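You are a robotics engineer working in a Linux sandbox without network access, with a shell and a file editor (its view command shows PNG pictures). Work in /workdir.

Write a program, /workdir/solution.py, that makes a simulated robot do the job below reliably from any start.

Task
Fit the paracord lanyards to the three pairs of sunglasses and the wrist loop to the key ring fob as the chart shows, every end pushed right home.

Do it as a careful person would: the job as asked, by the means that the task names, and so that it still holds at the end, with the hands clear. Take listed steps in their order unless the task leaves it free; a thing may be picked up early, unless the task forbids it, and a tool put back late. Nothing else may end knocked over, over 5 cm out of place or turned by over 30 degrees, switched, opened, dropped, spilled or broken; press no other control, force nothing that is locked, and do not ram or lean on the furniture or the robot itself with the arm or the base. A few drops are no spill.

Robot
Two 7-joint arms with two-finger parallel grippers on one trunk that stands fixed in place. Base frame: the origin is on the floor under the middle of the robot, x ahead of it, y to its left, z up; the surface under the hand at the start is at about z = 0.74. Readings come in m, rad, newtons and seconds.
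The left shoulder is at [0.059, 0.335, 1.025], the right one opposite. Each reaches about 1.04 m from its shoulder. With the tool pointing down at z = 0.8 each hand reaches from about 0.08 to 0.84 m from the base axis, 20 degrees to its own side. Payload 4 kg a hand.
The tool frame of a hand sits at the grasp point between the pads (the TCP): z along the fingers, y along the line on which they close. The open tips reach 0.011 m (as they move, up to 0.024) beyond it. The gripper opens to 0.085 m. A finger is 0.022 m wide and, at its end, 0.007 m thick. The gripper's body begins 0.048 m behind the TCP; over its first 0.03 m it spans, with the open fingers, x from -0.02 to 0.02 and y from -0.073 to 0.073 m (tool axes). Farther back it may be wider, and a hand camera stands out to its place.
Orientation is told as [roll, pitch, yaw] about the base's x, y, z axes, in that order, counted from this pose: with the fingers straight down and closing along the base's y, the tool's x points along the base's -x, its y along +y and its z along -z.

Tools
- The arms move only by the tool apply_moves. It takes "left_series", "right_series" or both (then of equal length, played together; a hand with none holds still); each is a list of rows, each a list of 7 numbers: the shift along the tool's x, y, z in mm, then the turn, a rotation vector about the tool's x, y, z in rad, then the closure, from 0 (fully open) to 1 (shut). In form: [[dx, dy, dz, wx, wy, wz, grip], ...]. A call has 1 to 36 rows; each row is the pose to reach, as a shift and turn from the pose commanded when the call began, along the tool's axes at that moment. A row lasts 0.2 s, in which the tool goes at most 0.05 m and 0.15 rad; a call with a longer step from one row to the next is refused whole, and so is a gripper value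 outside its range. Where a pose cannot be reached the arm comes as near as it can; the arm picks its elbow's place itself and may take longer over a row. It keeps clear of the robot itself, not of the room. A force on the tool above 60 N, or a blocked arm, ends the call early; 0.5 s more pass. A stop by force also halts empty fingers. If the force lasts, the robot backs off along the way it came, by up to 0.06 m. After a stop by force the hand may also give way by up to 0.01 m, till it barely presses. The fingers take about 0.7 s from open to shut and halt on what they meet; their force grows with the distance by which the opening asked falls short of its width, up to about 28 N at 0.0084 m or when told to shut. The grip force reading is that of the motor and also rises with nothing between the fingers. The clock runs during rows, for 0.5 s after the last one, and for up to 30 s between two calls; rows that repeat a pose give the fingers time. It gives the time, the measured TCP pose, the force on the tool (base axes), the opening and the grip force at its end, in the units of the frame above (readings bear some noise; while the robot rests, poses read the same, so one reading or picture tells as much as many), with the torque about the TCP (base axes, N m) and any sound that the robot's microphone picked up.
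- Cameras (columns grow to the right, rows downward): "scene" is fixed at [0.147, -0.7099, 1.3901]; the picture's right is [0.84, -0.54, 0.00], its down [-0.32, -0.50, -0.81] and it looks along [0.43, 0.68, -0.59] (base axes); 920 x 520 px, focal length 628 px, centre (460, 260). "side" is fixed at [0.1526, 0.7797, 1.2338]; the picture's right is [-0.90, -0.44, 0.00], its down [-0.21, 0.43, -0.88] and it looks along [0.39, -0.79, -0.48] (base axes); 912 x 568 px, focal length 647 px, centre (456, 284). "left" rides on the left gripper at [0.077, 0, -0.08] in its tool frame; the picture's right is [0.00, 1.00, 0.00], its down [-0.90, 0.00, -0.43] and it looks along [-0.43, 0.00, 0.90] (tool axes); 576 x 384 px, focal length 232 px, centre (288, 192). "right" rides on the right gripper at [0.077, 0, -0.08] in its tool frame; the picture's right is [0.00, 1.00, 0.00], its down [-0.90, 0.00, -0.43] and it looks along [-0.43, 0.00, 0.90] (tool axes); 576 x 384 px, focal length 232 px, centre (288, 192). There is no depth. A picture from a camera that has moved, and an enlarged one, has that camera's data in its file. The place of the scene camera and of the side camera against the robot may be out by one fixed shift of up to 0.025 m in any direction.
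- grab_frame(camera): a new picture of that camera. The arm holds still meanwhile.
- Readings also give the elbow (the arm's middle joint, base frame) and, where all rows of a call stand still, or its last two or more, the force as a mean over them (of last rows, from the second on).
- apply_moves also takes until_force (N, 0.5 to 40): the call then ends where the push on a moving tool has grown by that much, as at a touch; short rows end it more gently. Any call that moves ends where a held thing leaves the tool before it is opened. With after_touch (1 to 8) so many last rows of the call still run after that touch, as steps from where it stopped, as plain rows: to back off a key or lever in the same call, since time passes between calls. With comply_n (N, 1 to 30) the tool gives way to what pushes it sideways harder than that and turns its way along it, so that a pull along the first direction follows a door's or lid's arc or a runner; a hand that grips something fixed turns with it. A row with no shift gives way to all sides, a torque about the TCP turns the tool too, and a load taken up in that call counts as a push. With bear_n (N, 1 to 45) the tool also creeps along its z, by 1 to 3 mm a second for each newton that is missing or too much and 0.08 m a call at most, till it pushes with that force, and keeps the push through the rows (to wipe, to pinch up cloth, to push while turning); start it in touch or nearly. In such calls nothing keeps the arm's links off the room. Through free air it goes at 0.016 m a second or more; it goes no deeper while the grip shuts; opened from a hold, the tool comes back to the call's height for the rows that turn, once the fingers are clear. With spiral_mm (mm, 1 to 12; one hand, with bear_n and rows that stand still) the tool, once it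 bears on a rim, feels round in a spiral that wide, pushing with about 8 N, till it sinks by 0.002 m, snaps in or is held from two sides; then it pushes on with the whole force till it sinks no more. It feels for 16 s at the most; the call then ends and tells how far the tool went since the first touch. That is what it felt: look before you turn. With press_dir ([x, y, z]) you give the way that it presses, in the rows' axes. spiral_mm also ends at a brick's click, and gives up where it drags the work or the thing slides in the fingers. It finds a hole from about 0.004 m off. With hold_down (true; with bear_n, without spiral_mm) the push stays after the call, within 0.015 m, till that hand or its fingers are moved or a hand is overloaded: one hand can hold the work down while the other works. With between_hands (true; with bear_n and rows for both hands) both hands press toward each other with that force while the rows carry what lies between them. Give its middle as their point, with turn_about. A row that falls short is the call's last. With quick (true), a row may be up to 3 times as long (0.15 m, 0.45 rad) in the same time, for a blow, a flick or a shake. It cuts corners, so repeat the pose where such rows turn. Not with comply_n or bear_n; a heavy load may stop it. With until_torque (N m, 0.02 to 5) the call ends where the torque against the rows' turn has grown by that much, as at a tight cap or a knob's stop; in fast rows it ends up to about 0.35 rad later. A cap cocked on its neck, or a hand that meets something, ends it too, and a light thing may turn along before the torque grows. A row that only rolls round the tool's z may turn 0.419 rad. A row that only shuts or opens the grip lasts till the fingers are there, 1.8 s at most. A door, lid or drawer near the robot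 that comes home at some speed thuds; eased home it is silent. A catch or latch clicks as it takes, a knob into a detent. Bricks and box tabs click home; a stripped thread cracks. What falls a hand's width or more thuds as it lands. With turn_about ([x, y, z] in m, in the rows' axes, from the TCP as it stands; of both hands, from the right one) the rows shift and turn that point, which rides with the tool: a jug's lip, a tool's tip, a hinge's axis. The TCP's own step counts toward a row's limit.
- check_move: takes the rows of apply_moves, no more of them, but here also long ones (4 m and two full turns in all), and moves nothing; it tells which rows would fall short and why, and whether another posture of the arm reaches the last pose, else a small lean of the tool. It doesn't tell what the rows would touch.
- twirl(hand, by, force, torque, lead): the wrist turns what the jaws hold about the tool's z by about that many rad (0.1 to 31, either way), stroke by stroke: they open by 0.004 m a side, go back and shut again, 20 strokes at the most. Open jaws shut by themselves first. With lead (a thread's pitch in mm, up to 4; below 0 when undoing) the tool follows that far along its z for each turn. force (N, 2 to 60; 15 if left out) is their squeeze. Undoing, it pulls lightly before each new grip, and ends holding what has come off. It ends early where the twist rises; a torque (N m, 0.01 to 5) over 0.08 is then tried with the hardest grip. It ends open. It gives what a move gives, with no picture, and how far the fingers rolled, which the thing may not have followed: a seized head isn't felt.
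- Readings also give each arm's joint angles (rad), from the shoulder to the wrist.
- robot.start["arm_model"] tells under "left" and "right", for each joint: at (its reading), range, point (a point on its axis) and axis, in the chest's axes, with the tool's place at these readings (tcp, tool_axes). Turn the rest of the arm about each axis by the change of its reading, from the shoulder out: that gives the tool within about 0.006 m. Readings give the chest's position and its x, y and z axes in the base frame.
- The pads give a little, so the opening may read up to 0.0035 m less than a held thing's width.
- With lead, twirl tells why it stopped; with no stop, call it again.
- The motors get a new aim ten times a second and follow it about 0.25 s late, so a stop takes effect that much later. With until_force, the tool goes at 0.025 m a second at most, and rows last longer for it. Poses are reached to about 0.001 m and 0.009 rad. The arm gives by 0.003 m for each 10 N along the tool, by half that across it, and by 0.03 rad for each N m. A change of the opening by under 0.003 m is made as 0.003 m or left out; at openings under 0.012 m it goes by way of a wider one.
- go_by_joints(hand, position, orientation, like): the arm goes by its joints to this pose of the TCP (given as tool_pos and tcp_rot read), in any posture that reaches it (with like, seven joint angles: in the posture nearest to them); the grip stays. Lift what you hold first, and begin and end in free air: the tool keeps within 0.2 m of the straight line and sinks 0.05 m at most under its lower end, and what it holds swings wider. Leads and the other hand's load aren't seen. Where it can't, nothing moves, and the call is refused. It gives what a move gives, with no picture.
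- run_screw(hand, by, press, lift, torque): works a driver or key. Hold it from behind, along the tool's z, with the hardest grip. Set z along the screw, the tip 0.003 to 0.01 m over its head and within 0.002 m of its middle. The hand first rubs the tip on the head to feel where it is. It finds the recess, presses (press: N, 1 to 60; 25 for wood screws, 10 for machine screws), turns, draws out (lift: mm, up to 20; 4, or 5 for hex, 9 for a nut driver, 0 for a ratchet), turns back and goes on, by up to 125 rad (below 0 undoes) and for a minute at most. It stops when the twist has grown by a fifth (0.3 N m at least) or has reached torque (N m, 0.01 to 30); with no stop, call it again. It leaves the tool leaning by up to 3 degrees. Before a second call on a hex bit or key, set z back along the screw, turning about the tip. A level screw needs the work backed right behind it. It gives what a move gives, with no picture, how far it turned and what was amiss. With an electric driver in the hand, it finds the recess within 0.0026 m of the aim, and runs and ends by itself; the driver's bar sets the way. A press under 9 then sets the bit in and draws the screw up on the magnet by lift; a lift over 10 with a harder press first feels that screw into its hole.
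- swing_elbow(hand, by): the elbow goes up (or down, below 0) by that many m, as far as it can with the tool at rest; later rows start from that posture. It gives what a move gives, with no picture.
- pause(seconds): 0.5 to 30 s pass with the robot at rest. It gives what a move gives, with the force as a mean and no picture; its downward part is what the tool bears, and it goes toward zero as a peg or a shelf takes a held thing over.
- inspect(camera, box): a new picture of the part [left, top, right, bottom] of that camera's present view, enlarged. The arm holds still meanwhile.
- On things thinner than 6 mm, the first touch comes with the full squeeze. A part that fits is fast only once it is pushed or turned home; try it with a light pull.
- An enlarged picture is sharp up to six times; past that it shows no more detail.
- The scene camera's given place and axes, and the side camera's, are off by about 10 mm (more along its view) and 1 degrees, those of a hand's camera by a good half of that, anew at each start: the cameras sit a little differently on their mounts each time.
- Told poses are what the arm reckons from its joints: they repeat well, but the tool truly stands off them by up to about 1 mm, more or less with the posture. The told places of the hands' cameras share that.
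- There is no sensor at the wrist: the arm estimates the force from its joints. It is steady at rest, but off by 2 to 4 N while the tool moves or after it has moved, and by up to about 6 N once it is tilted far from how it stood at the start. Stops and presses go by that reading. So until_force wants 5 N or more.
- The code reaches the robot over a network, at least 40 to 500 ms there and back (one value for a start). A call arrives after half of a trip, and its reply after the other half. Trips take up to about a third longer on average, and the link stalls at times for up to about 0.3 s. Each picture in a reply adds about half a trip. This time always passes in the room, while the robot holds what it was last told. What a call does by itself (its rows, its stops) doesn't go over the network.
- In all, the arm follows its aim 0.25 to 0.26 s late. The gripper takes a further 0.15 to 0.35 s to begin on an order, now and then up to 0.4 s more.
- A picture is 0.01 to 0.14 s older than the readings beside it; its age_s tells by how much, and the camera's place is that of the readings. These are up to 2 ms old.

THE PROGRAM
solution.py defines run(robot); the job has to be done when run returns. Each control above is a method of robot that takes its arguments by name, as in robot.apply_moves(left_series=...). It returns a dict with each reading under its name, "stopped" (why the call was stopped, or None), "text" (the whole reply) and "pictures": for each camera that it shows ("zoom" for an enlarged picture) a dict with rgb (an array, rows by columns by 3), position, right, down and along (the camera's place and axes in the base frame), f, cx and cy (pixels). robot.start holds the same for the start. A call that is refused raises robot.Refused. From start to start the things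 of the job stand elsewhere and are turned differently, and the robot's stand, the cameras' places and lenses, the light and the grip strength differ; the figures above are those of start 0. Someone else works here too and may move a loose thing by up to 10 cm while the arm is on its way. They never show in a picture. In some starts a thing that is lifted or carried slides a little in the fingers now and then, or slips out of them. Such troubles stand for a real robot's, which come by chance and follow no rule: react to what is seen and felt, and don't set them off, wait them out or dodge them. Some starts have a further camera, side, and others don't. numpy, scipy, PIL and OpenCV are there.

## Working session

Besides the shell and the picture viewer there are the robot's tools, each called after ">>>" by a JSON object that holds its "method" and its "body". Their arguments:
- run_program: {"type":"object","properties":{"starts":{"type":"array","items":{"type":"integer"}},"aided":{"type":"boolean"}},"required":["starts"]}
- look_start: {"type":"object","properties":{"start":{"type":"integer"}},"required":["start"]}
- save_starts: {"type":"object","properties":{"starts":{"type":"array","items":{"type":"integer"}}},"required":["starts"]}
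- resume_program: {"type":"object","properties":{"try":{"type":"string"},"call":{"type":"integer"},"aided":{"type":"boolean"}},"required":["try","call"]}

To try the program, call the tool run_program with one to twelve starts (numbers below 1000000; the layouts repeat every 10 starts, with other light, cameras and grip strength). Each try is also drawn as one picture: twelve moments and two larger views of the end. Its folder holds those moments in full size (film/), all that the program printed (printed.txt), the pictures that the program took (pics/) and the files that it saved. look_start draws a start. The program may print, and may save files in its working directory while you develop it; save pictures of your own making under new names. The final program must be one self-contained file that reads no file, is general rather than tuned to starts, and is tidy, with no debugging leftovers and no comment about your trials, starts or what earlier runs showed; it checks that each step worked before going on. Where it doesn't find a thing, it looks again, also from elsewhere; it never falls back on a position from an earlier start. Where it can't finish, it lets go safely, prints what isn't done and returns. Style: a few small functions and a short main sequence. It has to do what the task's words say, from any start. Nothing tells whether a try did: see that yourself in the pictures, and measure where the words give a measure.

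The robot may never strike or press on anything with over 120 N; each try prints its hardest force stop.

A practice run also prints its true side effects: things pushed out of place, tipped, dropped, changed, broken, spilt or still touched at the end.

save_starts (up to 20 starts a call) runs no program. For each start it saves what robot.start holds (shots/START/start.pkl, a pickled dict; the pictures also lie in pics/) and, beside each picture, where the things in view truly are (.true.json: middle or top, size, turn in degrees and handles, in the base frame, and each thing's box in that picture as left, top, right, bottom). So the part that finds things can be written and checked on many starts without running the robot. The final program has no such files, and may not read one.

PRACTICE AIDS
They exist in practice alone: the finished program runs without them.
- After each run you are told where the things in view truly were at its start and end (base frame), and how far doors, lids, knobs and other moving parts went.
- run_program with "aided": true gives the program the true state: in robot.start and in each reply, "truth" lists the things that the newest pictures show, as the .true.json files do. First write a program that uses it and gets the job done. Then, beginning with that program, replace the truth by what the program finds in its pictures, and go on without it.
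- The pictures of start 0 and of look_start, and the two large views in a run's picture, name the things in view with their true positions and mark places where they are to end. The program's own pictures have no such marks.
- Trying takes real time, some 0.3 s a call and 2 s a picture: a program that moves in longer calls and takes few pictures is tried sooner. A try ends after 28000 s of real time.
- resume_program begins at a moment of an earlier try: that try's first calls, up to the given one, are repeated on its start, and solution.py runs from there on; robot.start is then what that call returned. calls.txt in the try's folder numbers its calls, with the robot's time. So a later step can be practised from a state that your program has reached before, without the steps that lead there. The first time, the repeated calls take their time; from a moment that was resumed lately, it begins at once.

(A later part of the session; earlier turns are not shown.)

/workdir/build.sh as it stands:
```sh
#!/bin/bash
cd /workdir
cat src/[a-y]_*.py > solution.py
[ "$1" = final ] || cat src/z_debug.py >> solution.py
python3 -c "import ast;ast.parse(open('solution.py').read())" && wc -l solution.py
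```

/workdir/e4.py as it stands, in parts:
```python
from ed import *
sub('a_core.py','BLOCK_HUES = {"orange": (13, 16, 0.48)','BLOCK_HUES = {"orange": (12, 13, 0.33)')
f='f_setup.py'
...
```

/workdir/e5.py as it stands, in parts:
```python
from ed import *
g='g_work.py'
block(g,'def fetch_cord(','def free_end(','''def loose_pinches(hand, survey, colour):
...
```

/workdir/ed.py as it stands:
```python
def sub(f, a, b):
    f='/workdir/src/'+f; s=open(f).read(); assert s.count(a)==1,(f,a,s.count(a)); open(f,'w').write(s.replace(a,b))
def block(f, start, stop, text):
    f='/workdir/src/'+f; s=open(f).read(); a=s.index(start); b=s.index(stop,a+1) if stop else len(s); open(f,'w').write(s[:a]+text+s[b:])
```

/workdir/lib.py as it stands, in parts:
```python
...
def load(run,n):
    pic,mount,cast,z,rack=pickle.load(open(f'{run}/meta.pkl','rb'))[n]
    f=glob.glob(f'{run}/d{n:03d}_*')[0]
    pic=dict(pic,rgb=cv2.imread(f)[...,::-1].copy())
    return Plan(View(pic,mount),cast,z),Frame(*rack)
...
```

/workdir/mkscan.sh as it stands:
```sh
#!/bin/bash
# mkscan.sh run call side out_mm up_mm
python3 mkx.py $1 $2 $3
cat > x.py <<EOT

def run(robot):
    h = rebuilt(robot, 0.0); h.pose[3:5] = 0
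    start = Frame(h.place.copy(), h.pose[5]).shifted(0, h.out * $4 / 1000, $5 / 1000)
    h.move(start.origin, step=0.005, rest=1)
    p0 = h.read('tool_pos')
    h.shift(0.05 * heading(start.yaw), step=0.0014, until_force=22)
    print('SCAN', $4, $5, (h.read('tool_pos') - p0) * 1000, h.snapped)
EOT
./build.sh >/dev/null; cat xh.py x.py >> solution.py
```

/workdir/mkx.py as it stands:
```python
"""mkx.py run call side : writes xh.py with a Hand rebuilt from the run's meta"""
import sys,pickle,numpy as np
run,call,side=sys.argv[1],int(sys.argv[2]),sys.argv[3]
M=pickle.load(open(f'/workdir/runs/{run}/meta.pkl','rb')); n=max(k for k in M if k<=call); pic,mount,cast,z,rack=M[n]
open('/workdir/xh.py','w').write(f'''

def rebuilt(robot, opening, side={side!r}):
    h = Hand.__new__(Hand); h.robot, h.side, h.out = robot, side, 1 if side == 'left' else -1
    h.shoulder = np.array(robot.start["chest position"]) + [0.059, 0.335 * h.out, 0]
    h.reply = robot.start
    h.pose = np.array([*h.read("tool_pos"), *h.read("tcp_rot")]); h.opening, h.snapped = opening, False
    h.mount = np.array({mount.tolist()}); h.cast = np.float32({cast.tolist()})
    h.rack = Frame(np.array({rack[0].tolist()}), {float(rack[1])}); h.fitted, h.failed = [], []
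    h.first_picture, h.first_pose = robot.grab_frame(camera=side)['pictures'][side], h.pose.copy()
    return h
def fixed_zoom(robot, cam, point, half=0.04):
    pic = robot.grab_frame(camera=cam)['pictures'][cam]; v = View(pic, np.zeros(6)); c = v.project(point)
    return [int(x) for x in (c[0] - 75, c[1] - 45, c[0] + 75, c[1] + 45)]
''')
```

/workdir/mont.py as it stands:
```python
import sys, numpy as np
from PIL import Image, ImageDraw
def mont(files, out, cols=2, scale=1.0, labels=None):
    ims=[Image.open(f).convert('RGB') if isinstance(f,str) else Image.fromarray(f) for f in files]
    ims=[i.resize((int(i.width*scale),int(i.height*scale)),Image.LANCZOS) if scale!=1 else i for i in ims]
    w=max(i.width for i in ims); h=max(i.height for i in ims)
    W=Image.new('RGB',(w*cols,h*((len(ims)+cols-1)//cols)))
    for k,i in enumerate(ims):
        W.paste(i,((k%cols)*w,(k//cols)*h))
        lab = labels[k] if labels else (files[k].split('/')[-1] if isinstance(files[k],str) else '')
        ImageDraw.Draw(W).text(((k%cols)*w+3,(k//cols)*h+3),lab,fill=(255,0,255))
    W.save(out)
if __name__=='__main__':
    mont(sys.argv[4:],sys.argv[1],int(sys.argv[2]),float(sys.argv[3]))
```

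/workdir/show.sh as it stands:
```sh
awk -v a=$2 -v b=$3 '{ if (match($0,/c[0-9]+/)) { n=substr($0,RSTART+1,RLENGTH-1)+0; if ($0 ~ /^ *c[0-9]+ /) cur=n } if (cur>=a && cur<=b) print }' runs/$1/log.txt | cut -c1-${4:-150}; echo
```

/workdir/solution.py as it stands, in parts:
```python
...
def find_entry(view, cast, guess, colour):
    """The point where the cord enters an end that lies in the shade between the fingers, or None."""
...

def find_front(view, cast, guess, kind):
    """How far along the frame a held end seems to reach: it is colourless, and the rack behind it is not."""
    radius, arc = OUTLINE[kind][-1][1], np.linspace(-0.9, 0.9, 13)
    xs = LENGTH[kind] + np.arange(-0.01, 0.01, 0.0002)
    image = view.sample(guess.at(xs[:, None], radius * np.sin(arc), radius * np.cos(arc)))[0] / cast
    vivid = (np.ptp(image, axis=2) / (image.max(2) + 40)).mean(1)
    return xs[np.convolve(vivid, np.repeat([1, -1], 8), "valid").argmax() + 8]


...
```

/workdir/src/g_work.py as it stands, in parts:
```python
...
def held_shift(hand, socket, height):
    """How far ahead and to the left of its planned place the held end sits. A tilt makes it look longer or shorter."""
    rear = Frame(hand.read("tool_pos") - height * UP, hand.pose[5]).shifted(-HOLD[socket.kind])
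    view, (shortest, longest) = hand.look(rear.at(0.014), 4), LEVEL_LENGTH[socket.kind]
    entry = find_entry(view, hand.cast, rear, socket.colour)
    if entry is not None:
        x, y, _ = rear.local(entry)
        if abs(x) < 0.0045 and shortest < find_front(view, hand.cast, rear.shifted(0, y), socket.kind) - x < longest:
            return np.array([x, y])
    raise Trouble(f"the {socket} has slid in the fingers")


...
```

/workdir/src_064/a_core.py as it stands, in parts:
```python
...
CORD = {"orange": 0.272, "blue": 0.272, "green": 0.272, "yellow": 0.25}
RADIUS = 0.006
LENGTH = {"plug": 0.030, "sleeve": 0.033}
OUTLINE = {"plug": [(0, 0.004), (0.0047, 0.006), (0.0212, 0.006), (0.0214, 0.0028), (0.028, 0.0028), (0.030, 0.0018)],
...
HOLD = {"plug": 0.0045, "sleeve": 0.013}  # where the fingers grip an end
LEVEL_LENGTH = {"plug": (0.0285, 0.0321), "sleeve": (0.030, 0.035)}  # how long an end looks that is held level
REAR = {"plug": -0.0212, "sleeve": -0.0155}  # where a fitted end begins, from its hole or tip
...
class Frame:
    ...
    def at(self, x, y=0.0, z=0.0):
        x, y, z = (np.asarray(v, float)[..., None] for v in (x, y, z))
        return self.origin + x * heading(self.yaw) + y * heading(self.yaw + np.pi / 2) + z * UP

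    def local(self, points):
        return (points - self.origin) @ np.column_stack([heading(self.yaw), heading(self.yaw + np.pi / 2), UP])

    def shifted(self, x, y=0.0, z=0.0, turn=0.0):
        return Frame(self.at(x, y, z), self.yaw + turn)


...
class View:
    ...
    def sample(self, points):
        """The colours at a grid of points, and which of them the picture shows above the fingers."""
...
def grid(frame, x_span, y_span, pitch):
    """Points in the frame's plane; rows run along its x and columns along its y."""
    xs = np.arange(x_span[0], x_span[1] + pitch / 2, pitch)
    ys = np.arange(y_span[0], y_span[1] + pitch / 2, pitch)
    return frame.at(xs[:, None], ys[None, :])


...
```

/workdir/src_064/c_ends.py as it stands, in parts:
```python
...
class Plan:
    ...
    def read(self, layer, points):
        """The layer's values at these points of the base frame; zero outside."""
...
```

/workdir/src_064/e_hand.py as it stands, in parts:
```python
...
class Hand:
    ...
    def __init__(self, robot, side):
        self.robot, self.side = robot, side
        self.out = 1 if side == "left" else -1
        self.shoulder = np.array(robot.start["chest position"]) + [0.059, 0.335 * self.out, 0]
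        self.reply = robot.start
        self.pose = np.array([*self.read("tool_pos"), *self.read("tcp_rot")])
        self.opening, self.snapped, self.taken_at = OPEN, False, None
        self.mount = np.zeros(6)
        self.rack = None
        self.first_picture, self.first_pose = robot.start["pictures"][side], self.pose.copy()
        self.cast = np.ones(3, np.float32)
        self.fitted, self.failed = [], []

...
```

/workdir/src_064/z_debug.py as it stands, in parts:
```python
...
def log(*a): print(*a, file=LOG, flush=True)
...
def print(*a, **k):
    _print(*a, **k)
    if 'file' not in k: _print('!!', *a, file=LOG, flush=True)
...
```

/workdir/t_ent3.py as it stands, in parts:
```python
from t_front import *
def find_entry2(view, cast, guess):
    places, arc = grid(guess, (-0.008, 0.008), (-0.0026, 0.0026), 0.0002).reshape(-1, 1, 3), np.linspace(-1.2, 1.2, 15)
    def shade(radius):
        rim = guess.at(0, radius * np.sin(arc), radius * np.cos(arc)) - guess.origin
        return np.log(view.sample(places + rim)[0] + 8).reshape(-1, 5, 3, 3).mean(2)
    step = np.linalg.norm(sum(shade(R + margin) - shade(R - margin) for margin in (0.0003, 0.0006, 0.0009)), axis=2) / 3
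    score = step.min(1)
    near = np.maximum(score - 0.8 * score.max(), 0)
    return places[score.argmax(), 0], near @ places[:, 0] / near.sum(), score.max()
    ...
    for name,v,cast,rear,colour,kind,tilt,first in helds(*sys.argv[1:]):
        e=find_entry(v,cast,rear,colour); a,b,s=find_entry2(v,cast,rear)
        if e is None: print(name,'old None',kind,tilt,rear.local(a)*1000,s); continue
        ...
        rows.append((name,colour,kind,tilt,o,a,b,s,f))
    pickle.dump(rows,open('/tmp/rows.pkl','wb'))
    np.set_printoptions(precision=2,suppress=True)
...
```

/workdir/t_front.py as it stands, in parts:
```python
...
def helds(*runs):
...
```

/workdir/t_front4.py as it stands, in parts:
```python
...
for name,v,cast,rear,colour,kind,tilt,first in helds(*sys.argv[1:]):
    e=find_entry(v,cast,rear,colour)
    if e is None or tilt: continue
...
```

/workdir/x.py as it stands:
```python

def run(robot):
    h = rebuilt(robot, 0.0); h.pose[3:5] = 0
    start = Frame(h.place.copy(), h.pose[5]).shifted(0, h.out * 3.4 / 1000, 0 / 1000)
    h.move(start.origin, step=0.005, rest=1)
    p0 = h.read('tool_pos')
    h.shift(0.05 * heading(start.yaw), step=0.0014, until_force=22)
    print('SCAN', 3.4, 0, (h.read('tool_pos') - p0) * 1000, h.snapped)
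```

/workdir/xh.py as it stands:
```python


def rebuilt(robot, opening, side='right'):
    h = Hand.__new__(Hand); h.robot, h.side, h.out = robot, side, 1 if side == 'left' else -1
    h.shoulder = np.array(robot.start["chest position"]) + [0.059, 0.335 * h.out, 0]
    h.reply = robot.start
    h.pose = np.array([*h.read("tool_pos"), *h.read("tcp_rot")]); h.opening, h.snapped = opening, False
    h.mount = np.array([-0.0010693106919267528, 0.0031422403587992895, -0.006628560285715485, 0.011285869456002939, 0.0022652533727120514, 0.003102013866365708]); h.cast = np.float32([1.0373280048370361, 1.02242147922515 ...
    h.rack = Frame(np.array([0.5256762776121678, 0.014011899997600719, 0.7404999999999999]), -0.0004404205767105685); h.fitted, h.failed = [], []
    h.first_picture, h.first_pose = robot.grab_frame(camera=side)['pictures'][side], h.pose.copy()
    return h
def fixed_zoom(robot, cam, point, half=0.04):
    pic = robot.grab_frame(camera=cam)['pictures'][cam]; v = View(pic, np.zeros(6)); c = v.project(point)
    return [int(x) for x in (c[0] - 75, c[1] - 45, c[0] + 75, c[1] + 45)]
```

```bash
cd /workdir && cat > t_ent4.py <<'EOF'
from t_ent3 import *
np.set_printoptions(precision=1,suppress=True)
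rows={r[0]:r for r in pickle.load(open('/tmp/rows.pkl','rb'))}
ims=[]
for name,v,cast,rear,colour,kind,tilt,first in helds(*sys.argv[1:]):
    r=rows.get(name)
    if r is not None:
        L=r[8]-r[6][0]; d=r[6]-r[4]
        if not ((kind=='plug' and L>31.4) or (kind=='sleeve' and (L>33.8 or abs(d[0]+0.29)>0.5 or abs(d[1])>0.3))): continue
    pts=grid(rear,(-0.012,0.042),(-0.009,0.009),0.00015)
    im=v.sample(pts)[0]/cast; im=(255*(im/255).clip(0,1)**0.5).astype(np.uint8).copy()
    if r is not None:
        for (x,y),c in ((r[4],(255,0,255)),(r[6],(255,255,0)),((r[8],r[6][1]),(255,0,0))): cv2.circle(im,(int((y+9)/0.15),int((x+12)/0.15)),2,c,-1)
        cv2.putText(im,f'{L:.1f} s{r[7]:.1f}',(2,30),0,0.45,(255,0,0),1)
    cv2.putText(im,name,(2,14),0,0.45,(255,0,0),1); ims.append(im)
print(len(ims))
while len(ims)%12: ims.append(ims[0]*0)
cv2.imwrite('v/m.png',np.vstack([np.hstack(ims[k:k+12]) for k in range(0,len(ims),12)])[...,::-1])
EOF
python3 t_ent4.py 053 059 064
```

```text
23
```

View /workdir/v/m.png

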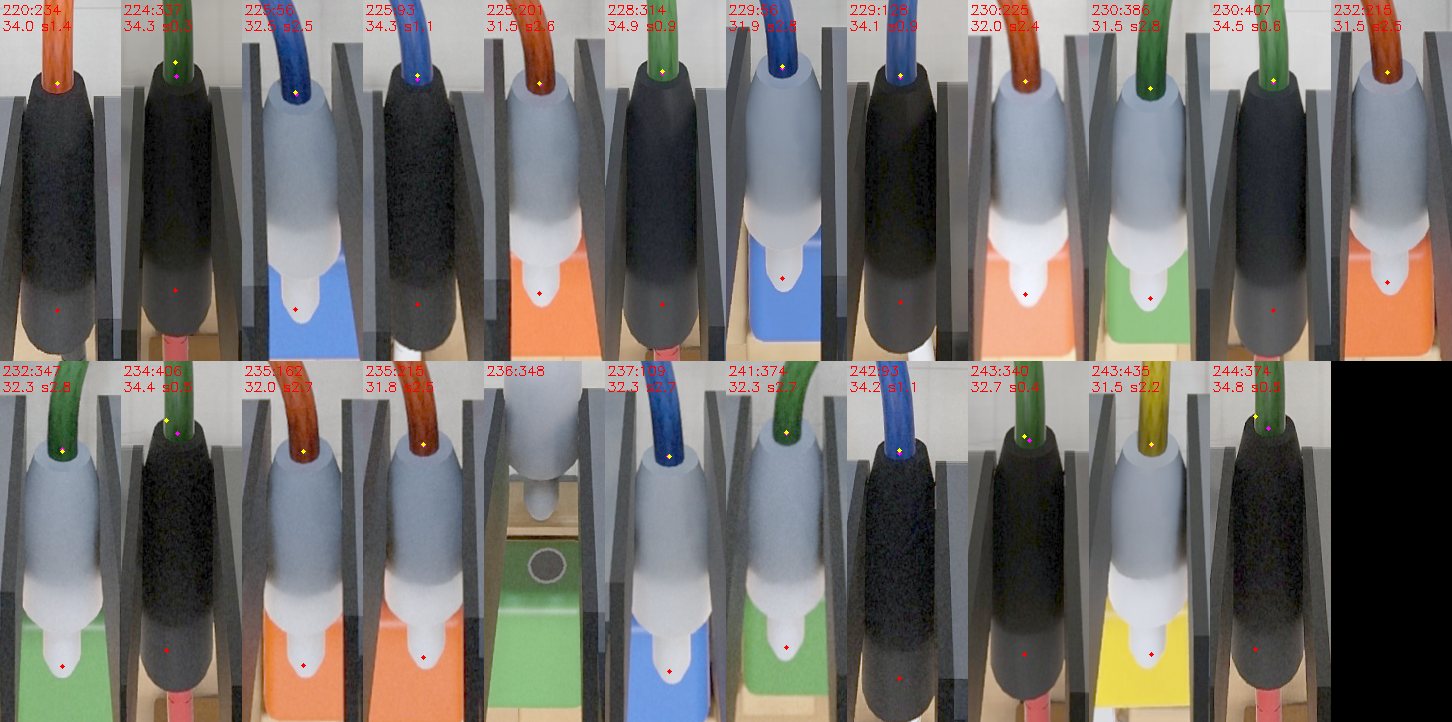

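```bash
cd /workdir && python3 - <<'EOF'
s=open('t_ent3.py').read()
s=s.replace("def find_entry2(view, cast, guess):","def find_entry2(view, cast, guess, kind):").replace("find_entry2(v,cast,rear)","find_entry2(v,cast,rear,kind)")
s=s.replace("        return np.log(view.sample(places + rim)[0] + 8).reshape(-1, 5, 3, 3).mean(2)\n","        image = np.log(view.sample(places + rim)[0] / cast + 8)\n        return (image.min(2) if kind == 'plug' else -np.ptp(image, axis=2)).reshape(-1, 5, 3).mean(2)\n")
s=s.replace("step = np.linalg.norm(sum(shade(R + margin) - shade(R - margin) for margin in (0.0003, 0.0006, 0.0009)), axis=2) / 3","step = sum(shade(R + margin) - shade(R - margin) for margin in (0.0003, 0.0006, 0.0009)) / 3")
open('t_ent3.py','w').write(s)
EOF
python3 t_ent3.py 053 059 064;  python3 t_ent3.py 026 029 030 051 052 054 058; python3 - <<'EOF'
import pickle,numpy as np
np.set_printoptions(precision=1,suppress=True)
for r in sorted(pickle.load(open('/tmp/rows.pkl','rb')),key=lambda r:(r[2],r[3])):
    if r[3]: print(r[0],r[2],'tilt',np.round(r[3],2),'old',r[4],'new',r[6],f's{r[7]:.2f} oldlen {r[8]-r[4][0]:.1f} newlen {r[8]-r[6][0]:.1f}')
EOF
```

```text
236:348 old None plug 0 [2.4 2.6 0. ] 0.11455885
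plug 260 dx [-0.34 -0.25 -0.05  0.45  3.96] dy [-0.33 -0.17 -0.02  0.17  0.46] len [29.   29.52 29.8  30.4  31.2  32.2  32.4 ]
plug 260 dx [-0.35 -0.22  0.    0.45  3.94] dy [-0.24 -0.05  0.    0.07  0.38] len [29.01 29.42 29.83 30.31 31.12 32.29 32.49]
  old len [28.76 29.35 29.75 30.34 31.76 34.32 35.59] score [0.98 1.22 1.56 1.82 1.98]
sleeve 194 dx [-0.64 -0.47 -0.26 -0.06  0.14] dy [-0.33 -0.17  0.03  0.26  0.43] len [31.2  31.4  31.6  32.2  33.   34.41 35.  ]
sleeve 194 dx [-0.59 -0.44 -0.3  -0.11  0.05] dy [-0.11 -0.06  0.02  0.09  0.19] len [31.17 31.36 31.64 32.29 32.96 34.38 34.92]
  old len [30.74 30.95 31.34 31.96 32.75 33.78 34.56] score [0.29 0.32 0.4  0.98 1.27]Traceback (most recent call last):
  File "/workdir/t_ent3.py", line 15, in <module>
    for name,v,cast,rear,colour,kind,tilt,first in helds(*sys.argv[1:]):
                                                   ~~~~~^^^^^^^^^^^^^^^
  File "/workdir/t_front.py", line 6, in helds
    for n,(pic,mount,cast,pos,yaw,height,colour,kind,tilt) in H.items():
          ^^^^^^^^^^^^^^^^^^^^^^^^^^^^^^^^^^^^^^^^^^^^^^^^
ValueError: not enough values to unpack (expected 9, got 5)
```

```bash
cd /workdir && python3 t_ent3.py 051 052 054 058 2>&1 | cut -c1-170; python3 - <<'EOF'
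import pickle,numpy as np
np.set_printoptions(precision=1,suppress=True)
for r in sorted(pickle.load(open('/tmp/rows.pkl','rb')),key=lambda r:(r[2],r[3])):
    if r[3]: print(r[0],r[2][0],np.round(r[3],2),r[4],r[6],f's{r[7]:.2f} {r[8]-r[4][0]:.1f} {r[8]-r[6][0]:.1f}')
EOF
```

```text
plug 26 dx [-0.25 -0.24 -0.05  0.15  0.36] dy [-0.16 -0.12 -0.01  0.13  0.27] len [30.   30.   30.1  30.4  30.8  32.65 33.2 ]
plug 26 dx [-0.19 -0.17 -0.02  0.16  0.27] dy [-0.07 -0.03  0.    0.04  0.06] len [29.95 29.98 30.11 30.41 30.8  32.61 33.16]
  old len [29.75 29.8  30.06 30.36 30.85 32.6  33.14] score [1.64 1.66 1.72 1.85 2.04]
sleeve 16 dx [-0.41 -0.28 -0.17 -0.06 -0.04] dy [-0.26 -0.23 -0.02  0.15  0.18] len [31.8  31.83 32.   32.3  32.9  33.34 33.4 ]
sleeve 16 dx [-0.33 -0.31 -0.17 -0.07 -0.06] dy [-0.05 -0.03  0.05  0.09  0.12] len [31.8  31.82 31.9  32.39 32.84 33.4  33.48]
  old len [31.55 31.56 31.64 32.13 32.64 33.24 33.33] score [0.34 0.35 0.41 0.78 1.3 ]
200:59 p -0.14 [-2.4 -0.3] [-0.2 -0. ] s1.47 28.4 26.2
200:363 p -0.14 [-0.7 -0.3] [-0.5 -0.3] s1.81 26.7 26.5
201:324 p -0.14 [ 1.3 -0.2] [ 1.3 -0.3] s1.89 25.7 25.7
204:57 p -0.14 [-1.1 -0.8] [-1.1 -0.7] s1.72 26.1 26.1
204:814 p -0.14 [-0.1 -0.5] [ 0.1 -0.5] s1.73 26.9 26.7
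207:165 p -0.14 [-0.4 -0.4] [-0.3 -0.4] s1.90 26.4 26.3
207:221 p -0.14 [ 1.3 -0.5] [ 1.4 -0.4] s1.95 26.3 26.2
202:250 p -0.1 [ 1.7 -0.8] [ 1.7 -0.8] s2.01 27.1 27.1
202:1516 p -0.1 [ 1.2 -0. ] [ 1.2 -0. ] s2.00 27.2 27.2
206:57 p -0.1 [ 2.1 -0.3] [ 1.9 -0.4] s1.89 26.5 26.7
208:111 p -0.1 [ 2.4 -1.4] [ 2.3 -1.4] s1.98 26.4 26.5
208:580 p -0.1 [1.6 0.8] [1.6 0.7] s2.02 26.6 26.6
202:222 p -0.1 [ 0.2 -0.5] [ 0.1 -0.6] s2.01 27.2 27.3
206:57 p -0.1 [ 1.6 -0.3] [ 1.5 -0.4] s1.90 28.4 28.5
206:242 p -0.1 [ 1.  -0.3] [ 1.  -0.3] s1.86 27.8 27.8
206:435 p -0.1 [-0.5  1.2] [-0.4  1.2] s1.64 27.7 27.6
208:328 p -0.1 [ 1.2 -1.2] [ 1.1 -1.1] s2.07 28.0 28.1
208:1335 p -0.1 [1.4 0.8] [1.4 0.8] s1.97 27.2 27.2
209:207 p -0.1 [ 0.6 -0.5] [ 0.7 -0.5] s1.77 27.2 27.1
200:745 p -0.08 [-0.4 -0.1] [-0.4 -0.1] s1.74 29.0 29.0
203:57 p -0.08 [-2.4  0.1] [-2.5  0.1] s1.93 28.6 28.7
203:181 p -0.08 [-1.8 -0.3] [-1.9 -0.3] s2.04 28.0 28.1
202:196 p -0.08 [ 0.5 -0.5] [ 0.5 -0.5] s2.04 28.5 28.5
202:1479 p -0.08 [1.  0.1] [1.  0.1] s1.97 27.6 27.6
208:173 p -0.08 [ 2.2 -1.1] [ 2.1 -1. ] s1.95 26.8 26.9
208:235 p -0.08 [ 2.  -1.5] [ 2.  -1.4] s1.91 27.4 27.4
202:57 p -0.08 [ 0.1 -0.5] [ 0.5 -0.6] s1.81 28.7 28.3
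202:112 p -0.08 [ 1.6 -0.4] [ 1.9 -0.5] s1.62 28.2 27.9
202:370 p -0.08 [1.8 0.1] [2.  0.1] s1.80 28.4 28.2
206:179 p -0.08 [ 3.  -0.3] [ 3.  -0.3] s1.84 27.4 27.4
206:490 p -0.08 [0.4 1.3] [0.2 1.3] s1.89 27.6 27.8
209:273 p -0.08 [-1.2 -0.6] [-1.2 -0.6] s1.79 28.0 28.0
207:552 p -0.05 [0.8 0.4] [0.9 0.4] s1.74 29.6 29.5
207:618 p -0.05 [0.1 0.1] [0.2 0.1] s1.76 29.5 29.4
201:74 p 0.05 [ 2.3 -0.5] [ 2.2 -0.5] s2.17 32.1 32.2
207:111 p 0.05 [ 1.4 -0.9] [ 1.4 -0.9] s2.04 31.8 31.8
207:280 p 0.05 [ 0.9 -0.8] [ 1.  -0.9] s1.97 32.3 32.2
201:174 p 0.07 [ 1.1 -0.2] [ 0.9 -0.2] s2.05 32.3 32.5
201:609 p 0.07 [0.  0.7] [-0.2  0.6] s1.96 32.0 32.2
204:149 p 0.07 [-1.3 -0.8] [-1.5 -0.8] s1.90 31.7 31.9
204:709 p 0.07 [-1.7 -0.6] [-1.5 -0.6] s1.71 32.9 32.7
200:121 p 0.08 [-0.7 -0. ] [-0.6 -0.3] s1.36 32.3 32.2
200:178 p 0.08 [-0.9  0. ] [-0.8 -0.2] s1.48 32.1 32.0
203:777 p 0.08 [-0.5 -1. ] [-0.7 -1. ] s1.95 33.3 33.5
202:406 p 0.08 [-0.9  0.1] [-0.7  0.1] s1.80 33.9 33.7
208:57 p 0.08 [ 1.8 -1.4] [ 1.6 -1.4] s2.02 31.8 32.0
208:413 p 0.08 [1.2 0.8] [1.5 0.8] s1.74 32.8 32.5
208:559 p 0.08 [1.3 1. ] [1.2 1. ] s1.92 32.1 32.2
208:165 p 0.08 [ 1.3 -1.7] [ 1.1 -1.7] s2.11 32.1 32.3
209:116 p 0.08 [-0.1 -0.7] [-0.3 -0.7] s1.75 32.5 32.7
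209:552 p 0.08 [0.5 0.1] [0.4 0. ] s1.90 32.3 32.4
202:57 p 0.09 [ 0.7 -0.8] [ 0.8 -0.8] s1.87 33.1 33.0
202:111 p 0.09 [ 2.1 -0.5] [ 2.1 -0.6] s1.69 33.1 33.1
202:348 p 0.09 [1.7 0.1] [1.9 0.1] s1.85 32.3 32.1
206:128 p 0.09 [ 0.8 -0.1] [ 0.6 -0.1] s2.01 31.8 32.0
208:323 p 0.09 [0. 1.] [0.5 0.9] s1.76 33.2 32.7
202:311 p 0.09 [0.7 0.5] [0.7 0.5] s1.81 32.3 32.3
202:433 p 0.09 [0.9 0.4] [0.8 0.4] s2.09 32.7 32.8
208:220 p 0.09 [ 1.3 -1.2] [ 1.2 -1.2] s1.92 33.3 33.4
208:409 p 0.09 [1.2 0.9] [1.7 0.9] s1.75 33.6 33.1
208:1313 p 0.09 [0.7 1. ] [0.6 1. ] s1.95 33.1 33.2
209:390 p 0.09 [ 0.7 -0.2] [ 0.7 -0.2] s1.69 32.1 32.1
208:449 p 0.1 [1.3 1.3] [1.3 1.2] s1.74 33.3 33.3
202:167 p 0.1 [ 0.2 -0.5] [ 0.1 -0.5] s2.07 32.6 32.7
202:463 p 0.1 [-1.5 -0.1] [-1.5 -0.1] s2.07 32.7 32.7
206:512 p 0.1 [0.2 1.2] [-0.   1.2] s1.94 32.8 33.0
208:128 p 0.1 [ 1.8 -1.7] [ 1.6 -1.7] s2.08 32.6 32.8
209:574 p 0.1 [ 0.1 -0. ] [-0.1 -0. ] s2.02 32.3 32.5
203:747 p 0.12 [ 0.1 -0.7] [-0.1 -0.7] s1.93 34.5 34.7
206:765 p 0.12 [ 1.2 -0.2] [ 1.1 -0.2] s1.83 32.8 32.9
206:819 p 0.12 [ 2.1 -0.1] [ 1.9 -0.1] s1.88 32.9 33.1
206:120 p 0.12 [ 2.7 -0.6] [ 2.5 -0.6] s1.94 33.1 33.3
206:342 p 0.12 [-4.5  1.5] [-4.5  1.5] s1.60 33.7 33.7
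206:398 p 0.12 [-0.2  1.3] [-0.2  1.2] s1.67 33.8 33.8
208:57 p 0.12 [ 2.2 -0.9] [ 1.9 -0.9] s2.09 33.2 33.5
208:287 p 0.12 [ 0.1 -1.3] [ 0.  -1.3] s2.02 33.3 33.4
208:468 p 0.12 [1.9 1. ] [2.  0.9] s1.80 34.7 34.6
209:57 p 0.12 [-1.4 -0.6] [-1.7 -0.6] s1.91 33.0 33.3
209:445 p 0.12 [1.5 0.6] [1.5 0.5] s1.71 33.1 33.1
200:536 p 0.16 [-0.9 -0.7] [-0.8 -0.7] s1.59 34.9 34.8
203:252 p 0.16 [-1.9 -0.1] [-2.1 -0.1] s1.94 34.7 34.9
203:401 p 0.16 [-1.9  0. ] [-2.1  0. ] s1.86 34.7 34.9
203:530 p 0.16 [-1.5 -0.7] [-1.5 -0.7] s1.66 36.1 36.1
204:364 p 0.16 [-1.3 -0.7] [-1.4 -0.6] s1.78 34.5 34.6
207:456 p 0.16 [0.3 0.4] [0.3 0.4] s1.71 35.3 35.3
207:703 p 0.16 [ 0.9 -0.1] [ 0.7 -0.1] s1.97 35.3 35.5
200:275 p 0.2 [-1.3  0.2] [-1.3  0.2] s1.80 35.3 35.3
200:685 p 0.2 [ 0.3 -0.2] [ 0.3 -0.2] s1.78 35.1 35.1
203:340 p 0.2 [-2.1  0.2] [-2.1  0.2] s1.81 36.3 36.3
200:214 p 0.24 [-2.5 -0.2] [-2.4 -0.2] s1.83 36.1 36.0
200:459 p 0.24 [-1.3  0.3] [-0.9  0.3] s1.61 35.1 34.7
201:630 p 0.24 [-0.5  0.8] [-0.7  0.7] s1.64 36.5 36.7
204:423 p 0.24 [-1.7 -0.4] [-1.8 -0.4] s1.83 36.3 36.4
204:617 p 0.24 [-1.9 -0.3] [-1.6 -0.4] s1.64 35.3 35.0
207:764 p 0.24 [-1.3 -0.1] [-1.3 -0.1] s1.88 36.9 36.9
203:78 s -0.14 [ 0.5 -0. ] [ 0.3 -0. ] s0.71 27.7 27.9
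203:86 s -0.14 [ 0.1 -0. ] [-0.1  0. ] s0.72 28.1 28.3
203:94 s -0.14 [0.8 0.3] [0.5 0.3] s0.83 28.2 28.5
203:102 s -0.14 [0.5 0.4] [0.2 0.4] s0.83 28.3 28.6
203:110 s -0.14 [1.4 0.5] [1.2 0.5] s0.82 27.2 27.4
203:118 s -0.14 [1.5 0.3] [1.3 0.3] s0.74 24.7 24.9
207:341 s -0.14 [ 1.3 -0.5] [ 1.1 -0.5] s1.31 28.1 28.3
202:139 s -0.1 [ 1.9 -0.8] [ 1.7 -0.8] s1.10 28.9 29.1
202:147 s -0.1 [ 1.9 -0.2] [ 1.6 -0.2] s1.14 29.1 29.4
202:155 s -0.1 [ 1.  -0.4] [ 0.7 -0.3] s1.14 29.2 29.5
202:163 s -0.1 [ 2.  -0.5] [ 1.8 -0.5] s1.13 29.2 29.4
208:202 s -0.1 [ 2.6 -0.8] [ 2.3 -0.8] s1.48 28.6 28.9
209:303 s -0.1 [ 1.  -0.5] [ 0.7 -0.5] s1.19 29.0 29.3
209:311 s -0.1 [ 1.  -0.3] [ 0.6 -0.3] s1.20 29.4 29.8
209:320 s -0.1 [ 1.4 -0.9] [ 1. -1.] s1.25 29.4 29.8
200:160 s -0.08 [-0.5 -0.2] [-0.8 -0.1] s0.96 30.3 30.6
200:392 s -0.08 [-0.3 -0.1] [-0.4 -0.1] s1.19 30.3 30.4
200:400 s -0.08 [-0.1 -0.4] [-0.2 -0.4] s1.22 30.5 30.6
202:78 s -0.08 [ 1.7 -0.7] [ 1.5 -0.7] s1.14 30.1 30.3
206:86 s -0.08 [ 0.2 -0.2] [-0.  -0.1] s0.89 29.6 29.8
206:94 s -0.08 [-0.2 -0.4] [-0.5 -0.4] s0.83 29.4 29.7
206:180 s -0.08 [ 0.2 -0.3] [-0. -0.] s1.06 29.6 29.8
208:132 s -0.08 [ 1.9 -1.3] [ 1.6 -1.3] s1.14 28.5 28.8
208:140 s -0.08 [ 1.3 -1. ] [ 0.9 -1. ] s1.12 29.3 29.7
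208:435 s -0.08 [2.5 0.5] [2.1 0.4] s0.47 31.5 31.9
209:142 s -0.08 [ 0.3 -0.2] [-0.1 -0.3] s0.82 29.7 30.1
209:150 s -0.08 [ 0.1 -0.7] [-0.1 -0.7] s0.76 30.1 30.3
209:158 s -0.08 [ 0.5 -0.3] [ 0.3 -0.3] s0.78 30.1 30.3
209:166 s -0.08 [ 0.7 -0.4] [ 0.4 -0.4] s0.77 30.3 30.6
209:174 s -0.08 [ 0.7 -0.4] [ 0.4 -0.4] s0.87 30.3 30.6
201:231 s -0.05 [1.5 0. ] [1.2 0.1] s1.20 31.1 31.4
201:239 s -0.05 [1.3 0.2] [1.  0.1] s1.09 31.1 31.4
204:212 s -0.05 [-1.1 -0.5] [-1.4 -0.5] s1.02 29.5 29.8
201:56 s 0.05 [-1.5  0.1] [-1.7  0.1] s1.04 33.1 33.3
207:78 s 0.05 [ 0.9 -0.2] [ 0.7 -0.2] s0.79 32.9 33.1
201:291 s 0.07 [-0.6  0.2] [-0.9  0.1] s1.02 34.0 34.3
200:257 s 0.08 [-2.3  0. ] [-2.4 -0. ] s1.12 33.7 33.8
203:383 s 0.08 [-2.5 -0.5] [-2.8 -0.5] s1.22 33.7 34.0
202:134 s 0.08 [ 0.5 -0.4] [ 0.1 -0.4] s1.14 33.9 34.3
206:146 s 0.08 [-0.3 -0.1] [-0.5 -0.1] s0.97 33.7 33.9
206:272 s 0.08 [-0.9 -0.3] [-1.2 -0.2] s1.11 33.7 34.0
208:106 s 0.08 [ 0.8 -1.1] [ 0.5 -1. ] s1.04 33.8 34.1
208:269 s 0.08 [ 0.4 -0.9] [ 0.1 -0.9] s1.31 33.4 33.7
209:519 s 0.08 [-0.7  0.3] [-0.9  0.4] s0.50 33.7 33.9
202:217 s 0.09 [ 0.  -0.4] [-0.2 -0.4] s1.14 34.2 34.4
208:528 s 0.09 [0.1 0.6] [-0.2  0.6] s0.45 33.9 34.2
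202:189 s 0.09 [ 0.  -0.8] [-0.1 -0.7] s1.15 34.8 34.9
202:252 s 0.09 [-0.2 -0.6] [-0.5 -0.6] s1.24 34.4 34.7
202:337 s 0.09 [-1.7 -0.1] [-1.8 -0. ] s0.52 34.1 34.2
202:400 s 0.09 [-1.7 -0. ] [-1.8  0.1] s0.54 34.7 34.8
206:380 s 0.09 [-1.1  1.1] [-1.5  1.1] s0.42 34.9 35.3
208:187 s 0.09 [ 0.5 -0.8] [ 0.2 -0.7] s1.07 33.9 34.2
208:350 s 0.09 [ 0.3 -1.2] [ 0.1 -1.2] s1.16 33.9 34.1
202:281 s 0.1 [-0.7 -0.4] [-0.9 -0.4] s1.14 35.9 36.1
202:289 s 0.1 [-0.5 -0.9] [-0.7 -0.9] s1.09 36.3 36.5
202:462 s 0.1 [-0.9  0.1] [-1.1  0.1] s0.50 34.7 34.9
206:918 s 0.1 [-1.1 -0. ] [-1.4 -0.1] s1.05 33.7 34.0
208:78 s 0.1 [ 0.5 -1.5] [ 0.2 -1.5] s1.01 33.9 34.2
202:79 s 0.1 [-0.7 -0.4] [-1.  -0.4] s1.10 34.5 34.8
206:87 s 0.1 [-1.9 -0.1] [-2.  -0.1] s0.72 33.5 33.6
206:209 s 0.1 [-1.3  0.6] [-1.6  0.5] s1.06 33.5 33.8
206:457 s 0.1 [-1.1  1. ] [-1.3  1. ] s0.55 34.5 34.7
209:83 s 0.1 [-0.1 -0.8] [-0.5 -0.7] s0.90 33.7 34.1
209:240 s 0.1 [-1.2 -0.2] [-1.4 -0.2] s1.09 33.8 34.0
209:412 s 0.1 [-1.7  0. ] [-2.  0.] s0.43 34.1 34.4
202:373 s 0.12 [-1.3  0.1] [-1.5  0.1] s0.44 34.5 34.7
206:786 s 0.12 [-0.3 -0. ] [-0.3 -0. ] s1.16 34.3 34.3
208:256 s 0.12 [ 0.3 -1.2] [ 0.1 -1.3] s1.04 34.7 34.9
208:264 s 0.12 [ 0.4 -1. ] [ 0.1 -1.1] s1.14 35.0 35.3
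208:395 s 0.12 [-0.5  0.8] [-0.7  0.7] s0.43 34.7 34.9
200:88 s 0.16 [-1.9  0.3] [-2.1  0.3] s0.88 35.1 35.3
200:518 s 0.16 [-2.7 -0.1] [-2.8 -0.2] s0.37 35.3 35.4
203:202 s 0.16 [-2.7 -0.1] [-3.  -0.1] s1.03 35.5 35.8
203:234 s 0.16 [-1.7 -0.2] [-1.9 -0.1] s1.07 35.5 35.7
204:95 s 0.16 [-2.3 -0.5] [-2.4 -0.4] s0.64 35.3 35.4
207:639 s 0.16 [-0.7  0.2] [-0.8  0.2] s0.40 35.5 35.6
203:597 s 0.24 [-3.9 -0.7] [-3.8 -0.8] s0.37 37.3 37.2
201:138 s 0.24 [-2.9  0. ] [-3.1  0.1] s1.00 36.9 37.1
201:553 s 0.24 [-1.9  0.7] [-2.2  0.8] s0.47 37.3 37.6
204:524 s 0.24 [-3.7 -0.1] [-3.8 -0.1] s1.12 36.3 36.4
204:655 s 0.24 [-4.1 -0.4] [-3.9 -0.7] s0.25 36.7 36.5
207:494 s 0.24 [-1.7  0. ] [-1.7  0.1] s0.35 37.5 37.5
```

```bash
cd /workdir && grep -l "def find_entry" src/* && cat > /tmp/e1.py <<'EOF'
from ed import sub, block
import glob,os
f=[os.path.basename(p) for p in glob.glob('src/*.py') if 'def find_entry' in open(p).read()][0]
block(f,'def find_entry','def find_front','''def find_entry(view, cast, guess, kind):
    """Where the cord enters a held end, or None. Even in the shade a plug is paler than it, and a sleeve duller."""
    places, arc = grid(guess, (-0.008, 0.008), (-0.0026, 0.0026), 0.0002).reshape(-1, 1, 3), np.linspace(-1.2, 1.2, 15)

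    def on_arc(radius):
        rim = guess.at(0, radius * np.sin(arc), radius * np.cos(arc)) - guess.origin
        image = np.log(view.sample(places + rim)[0] / cast + 8)
        return (image.min(2) if kind == "plug" else -np.ptp(image, axis=2)).reshape(-1, 5, 3).mean(2)

    edge = np.mean([on_arc(CORD_RADIUS + margin) - on_arc(CORD_RADIUS - margin)
                    for margin in (0.0003, 0.0006, 0.0009)], 0).min(1)
    best = np.maximum(edge - 0.8 * edge.max(), 0)
    return best @ places[:, 0] / best.sum() if edge.max() > 0.12 else None


''')
sub('a_core.py','RADIUS = 0.006\n','CORD_RADIUS, RADIUS = 0.0022, 0.006\n')
sub('a_core.py','"sleeve": (0.030, 0.035)}','"sleeve": (0.0303, 0.0353)}')
sub('e_hand.py','self.fitted, self.failed = [], []','self.fitted, self.failed, self.slid = [], [], []')
sub('g_work.py','''    entry = find_entry(view, hand.cast, rear, socket.colour)
    if entry is not None:
        x, y, _ = rear.local(entry)
        if abs(x) < 0.0045 and shortest < find_front(view, hand.cast, rear.shifted(0, y), socket.kind) - x < longest:
            return np.array([x, y])
''','''    entry = find_entry(view, hand.cast, rear, socket.kind)
    if entry is not None:
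        x, y, _ = rear.local(entry)
        level = shortest < find_front(view, hand.cast, rear.shifted(0, y), socket.kind) - x < longest
        # An end that still looks tilted after three new grips is only hard to see.
        if abs(x) < 0.0045 and (level or hand.slid.count(socket) >= 3):
            return np.array([x, y])
    hand.slid.append(socket)
''')
EOF
PYTHONPATH=. python3 /tmp/e1.py && ./build.sh && awk 'length>120' src/[a-g]*.py; grep -n -B2 -A18 "^def find_entry" solution.py | tail -8; sed -i 's/find_entry(v,cast,rear,colour)/find_entry(v,cast,rear,kind)/' t_front4.py; python3 t_front4.py 064_start24[28]; python3 t_sl2.py 064 | awk '/False/ || NF==4'; grep -B12 -A3 "not between" runs/064_start24[67]/log.txt | cut -c20-200 | grep -v "< see"
```

```text
src/c_ends.py
1228 solution.py
372-    best = np.maximum(edge - 0.8 * edge.max(), 0)
373-    return best @ places[:, 0] / best.sum() if edge.max() > 0.12 else None
374-
375-
376-def find_front(view, cast, guess, kind):
377-    """How far along the frame a held end seems to reach: it is colourless, and the rack behind it is not."""
378-    radius, arc = OUTLINE[kind][-1][1], np.linspace(-0.9, 0.9, 13)
379-    xs = LENGTH[kind] + np.arange(-0.01, 0.01, 0.0002)
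242 L b30.5 b31.1 b30.7 b30.6 b30.3 b30.7 b30.5 b30.5 b30.7 o30.7 o31.1 | b34.2 b32.6 o33.0 o33.0
242 R g30.4 g30.2 y29.9 y30.2          | g32.1 g32.2
248 L b29.7 b30.6 o31.3 o30.5          | b31.7 b32.2 o32.0 o32.4
248 R g30.3 g30.5 g30.2 g31.0 g30.7 g29.8 g30.3 g30.3 g30.1 y30.0 y29.9 | g32.5
 -4.1 064_start245 c128 left blue -13.2 0 [-1.1 -0.7] 19.7 [27.6 -0.3 -0.9] False
 -3.4 064_start243 c391 right green -12.4 0 [ 0.1  0.2] 20.2 [27.1  0.7 -1.1] False
 -3.0 064_start249 c234 left orange -12.6 0 [ 0.0 -0.5] 19.3 [48.8 -2.1  0.0] False
-20 -5 0 0
-5 -4 1 0
-4 -3 18 17
-3 -2 10 9
-2 0 15 15
0 3 15 15
3 30 0 0
og.txt-mount [  2.3   6.1   0.1 -11.1  10.6 -12.8] rack [575.7  63.2 740.8] 0.056977169605857324
og.txt-   c269 t463 move r [  41.1 -255.1   46.8] err [ 0.8  0.3 -0.1] yaw-1.59 w31.4 F [-1.4 -0.6  0.1] 
og.txt-   c273 t470 move r [  11.2 -254.1   57.1] err [ -0.2   0.1 -15.4] yaw-1.57 w21.8 F [-0.1  0.3  1.4]  stopped in row 12 (right hand): FORCE
og.txt-c278 > fit_first_end ((left green sleeve, left green plug))
og.txt-survey [280, 282, 285] yp[ -60 -412]-174/1.00c0.00 gp[ -33 -371]-177/1.00c0.00 gp[ -42 -314]160/1.00c0.00 yp[ 186 -383]7/1.00c0.00X
og.txt-c288 < landing_spot F[ -75.  -255.6    0. ]-90
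og.txt-   c293 t500 move r [ -47.4 -312.6   25.3] err [ 0.5 -0.2  0.4] yaw-3.50 w18.5 F [-0.6 -0.4  0.8] 
og.txt:!! right hand: the end is not between the fingers
og.txt-c294 > back_out ()
og.txt-c300 > fit_first_end ((left green sleeve, left green plug))
og.txt-survey [302, 304, 307] gp[   9 -334]-129/1.00c0.00 yp[ -61 -412]-174/1.00c0.00 gp[ -21 -371]-175/1.00c0.00 yp[ 180 -380]-4/1.00c0.03X

og.txt-c336 > push_home (left green sleeve, F[ -8.1 -92.   40. ]0, 19.5)
og.txt-   held [0.7 0.7] h19.5
og.txt-   c339 t571 move r [-35.2 -92.7  59.6] err [0.4 0.  0.3] yaw-0.00 w11.9 F [ 2.5 -1.9  1.1] 
og.txt-c339 < line_up F[-34.8 -92.7  59.9]0
og.txt-   c340 t578 move r [ -7.5 -87.8  58.2] err [22.7 -4.9  1.7] yaw0.00 w11.9 F [-2.1 -1.8  1.1]  heard: snap stopped in row 30 (right hand): FORCE
og.txt-c342 < fit_second_end left green sleeve
og.txt-c342 > fit_first_end ((right green plug, right green sleeve))
og.txt-survey [345, 347, 350] yp[ -83 -430]-170/1.00c0.00 gp[-111 -355]163/1.00c0.00 yp[ 159 -380]11/1.00c0.00X gs[ 146 -430]-16/0.96c0.00X
og.txt-c353 < landing_spot F[ -75.  -310.8    0. ]-90
og.txt-   c358 t604 move r [-115.6 -354.1   25.8] err [ 0.1  0.6 -0.1] yaw-3.44 w18.1 F [ 0.8 -1.1  2. ] 
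og.txt:!! right hand: the end is not between the fingers
og.txt-c359 > back_out ()
og.txt-c365 > fit_first_end ((right green plug, right green sleeve))
og.txt-survey [367, 369, 372] yp[ 106 -407]-162/1.00c0.20X yp[ -19 -419]99/1.00c0.00 gp[ 151 -394]-176/1.00c0.06X
```

```bash
cd /workdir && cp -r src src_065; ./show.sh 064_start249 234 250 170 | head -12; ./show.sh 064_start245 128 133 170; sed -i 's/h.fitted, h.failed = \[\], \[\]/h.fitted, h.failed, h.slid = [], [], []/' mkx.py; ./mkscan.sh 064_start249 237 left 1.2 0; python3 mont.py v/m.png 3 0.6 runs/064_start249/d22[89]_see_tip.jpg runs/064_start245/d12[23]_see_tip.jpg runs/064_start243/d38[56]_see_tip.jpg runs/064_start249/h236.jpg runs/064_start245/h130.jpg runs/064_start243/h393.jpg
```

```text
c234 > push_home (left orange sleeve, F[-12.6 201.   40. ]0, 19.3)
   held [ 0.  -0.5] h19.3
   c237 t394 move l [-38.5 201.9  59.4] err [-0.1 -0.3  0.3] yaw-0.00 w12.0 F [0.1 0.8 1.7] 
c237 < line_up F[-38.6 201.6  59.7]0
   c238 t402 move l [ 10.2 199.5  59.7] err [1.2 2.1 0. ] yaw-0.00 w12.0 F [-5.  -3.9  2.4] 
c243 < see_tip F[ -1.8 216.   40. ]-11
   held [ 0.2 -0.4] h19.3
   c246 t412 move l [-27.2 221.3  61.1] err [-0.3  0.1 -0.2] yaw-0.20 w12.0 F [-1.8  0.5  0.7] 
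c246 < line_up F[-27.4 221.5  60.9]-11
   c247 t419 move l [ -1.6 218.1  58.9] err [23.2 -6.3  2. ] yaw-0.19 w12.0 F [-4.1  3.1  2.3]  heard: snap stopped in row 30 (left hand): FORCE
c249 < fit_second_end left orange sleeve

c128 > push_home (left blue sleeve, F[-13.2  51.9  40. ]0, 19.7)
   held [-1.1 -0.7] h19.7
   c131 t227 move l [-37.7  52.5  59.9] err [-0.4  0.1  0.2] yaw-0.01 w12.1 F [ 0.4  0.3 -1.4] 
c131 < line_up F[-38.1  52.6  60.1]0
   c132 t234 move l [-10.5  52.3  59.2] err [22.4  0.2  0.9] yaw-0.00 w12.1 F [-3.2  0.2 -0.3]  stopped in row 30 (left hand): FORCE
```

View /workdir/v/m.png

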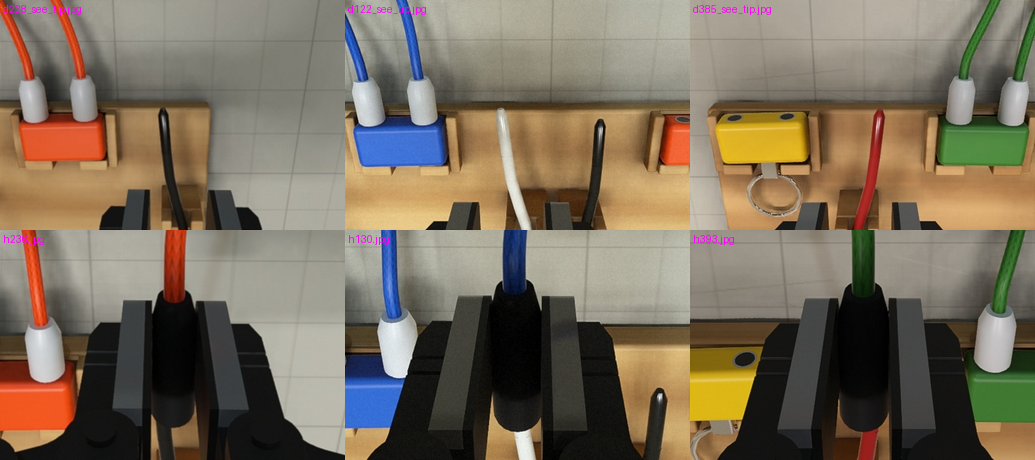

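>>> {"method": "resume_program", "body": {"try": "064_start249", "call": 237}}

```text
start 249: the program ran to its end; ended at 402 s after 3 calls; force stops 0; side effects: orange cord l b is still touched; picture: runs/065_start249/film.png
truly, at the start (base frame, m): orange lanyard cord middle [0.603, 0.33, 0.743]; orange cord sleeve middle [0.753, 0.319, 0.746], turned -93.0 degrees; orange cord plug middle [0.454, 0.336, 0.746], turned -93.0 degrees; orange lanyard cord middle [0.624, 0.291, 0.743]; orange cord plug middle [0.475, 0.305, 0.746], turned -96.0 degrees; orange cord sleeve middle [0.773, 0.274, 0.746], turned -96.0 degrees; blue lanyard cord middle [0.667, 0.238, 0.744]; blue cord sleeve middle [0.807, 0.213, 0.746], turned -95.0 degrees; blue cord plug middle [0.531, 0.246, 0.746], turned -89.0 degrees; blue lanyard cord middle [0.61, 0.224, 0.743]; blue cord plug middle [0.462, 0.214, 0.746], turned -87.0 degrees; blue cord sleeve middle [0.759, 0.232, 0.746], turned -85.0 degrees; green lanyard cord middle [0.61, -0.382, 0.747]; green cord sleeve middle [0.697, -0.375, 0.746], turned -82.0 degrees; green cord plug middle [0.505, -0.363, 0.746], turned -94.0 degrees; green lanyard cord middle [0.543, -0.359, 0.743]
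truly, at the end (base frame, m): orange lanyard cord middle [0.447, 0.15, 0.752]; orange cord sleeve middle [0.521, 0.172, 0.779], turned -33.0 degrees; orange cord plug middle [0.521, 0.123, 0.76], turned 91.0 degrees; orange lanyard cord middle [0.452, 0.086, 0.75]; orange cord plug middle [0.521, 0.098, 0.76], turned 91.0 degrees; orange cord sleeve middle [0.51, 0.061, 0.778], turned -173.0 degrees; blue lanyard cord middle [0.446, 0.003, 0.752]; blue cord sleeve middle [0.518, 0.021, 0.78], turned -21.0 degrees; blue cord plug middle [0.521, -0.025, 0.76], turned 91.0 degrees; blue lanyard cord middle [0.454, -0.06, 0.751]; blue cord plug middle [0.521, -0.05, 0.76], turned 91.0 degrees; blue cord sleeve middle [0.513, -0.09, 0.78], turned -91.0 degrees; green lanyard cord middle [0.61, -0.382, 0.747]; green cord sleeve middle [0.697, -0.375, 0.746], turned -82.0 degrees; green cord plug middle [0.505, -0.363, 0.746], turned -94.0 degrees; green lanyard cord middle [0.543, -0.359, 0.743]
SCAN 1.2 0 [30.9  5.1 -1.6] True
```

```bash
cd /workdir && ./mkscan.sh 064_start249 237 left 3.0 0
```

```text
(no output)
```

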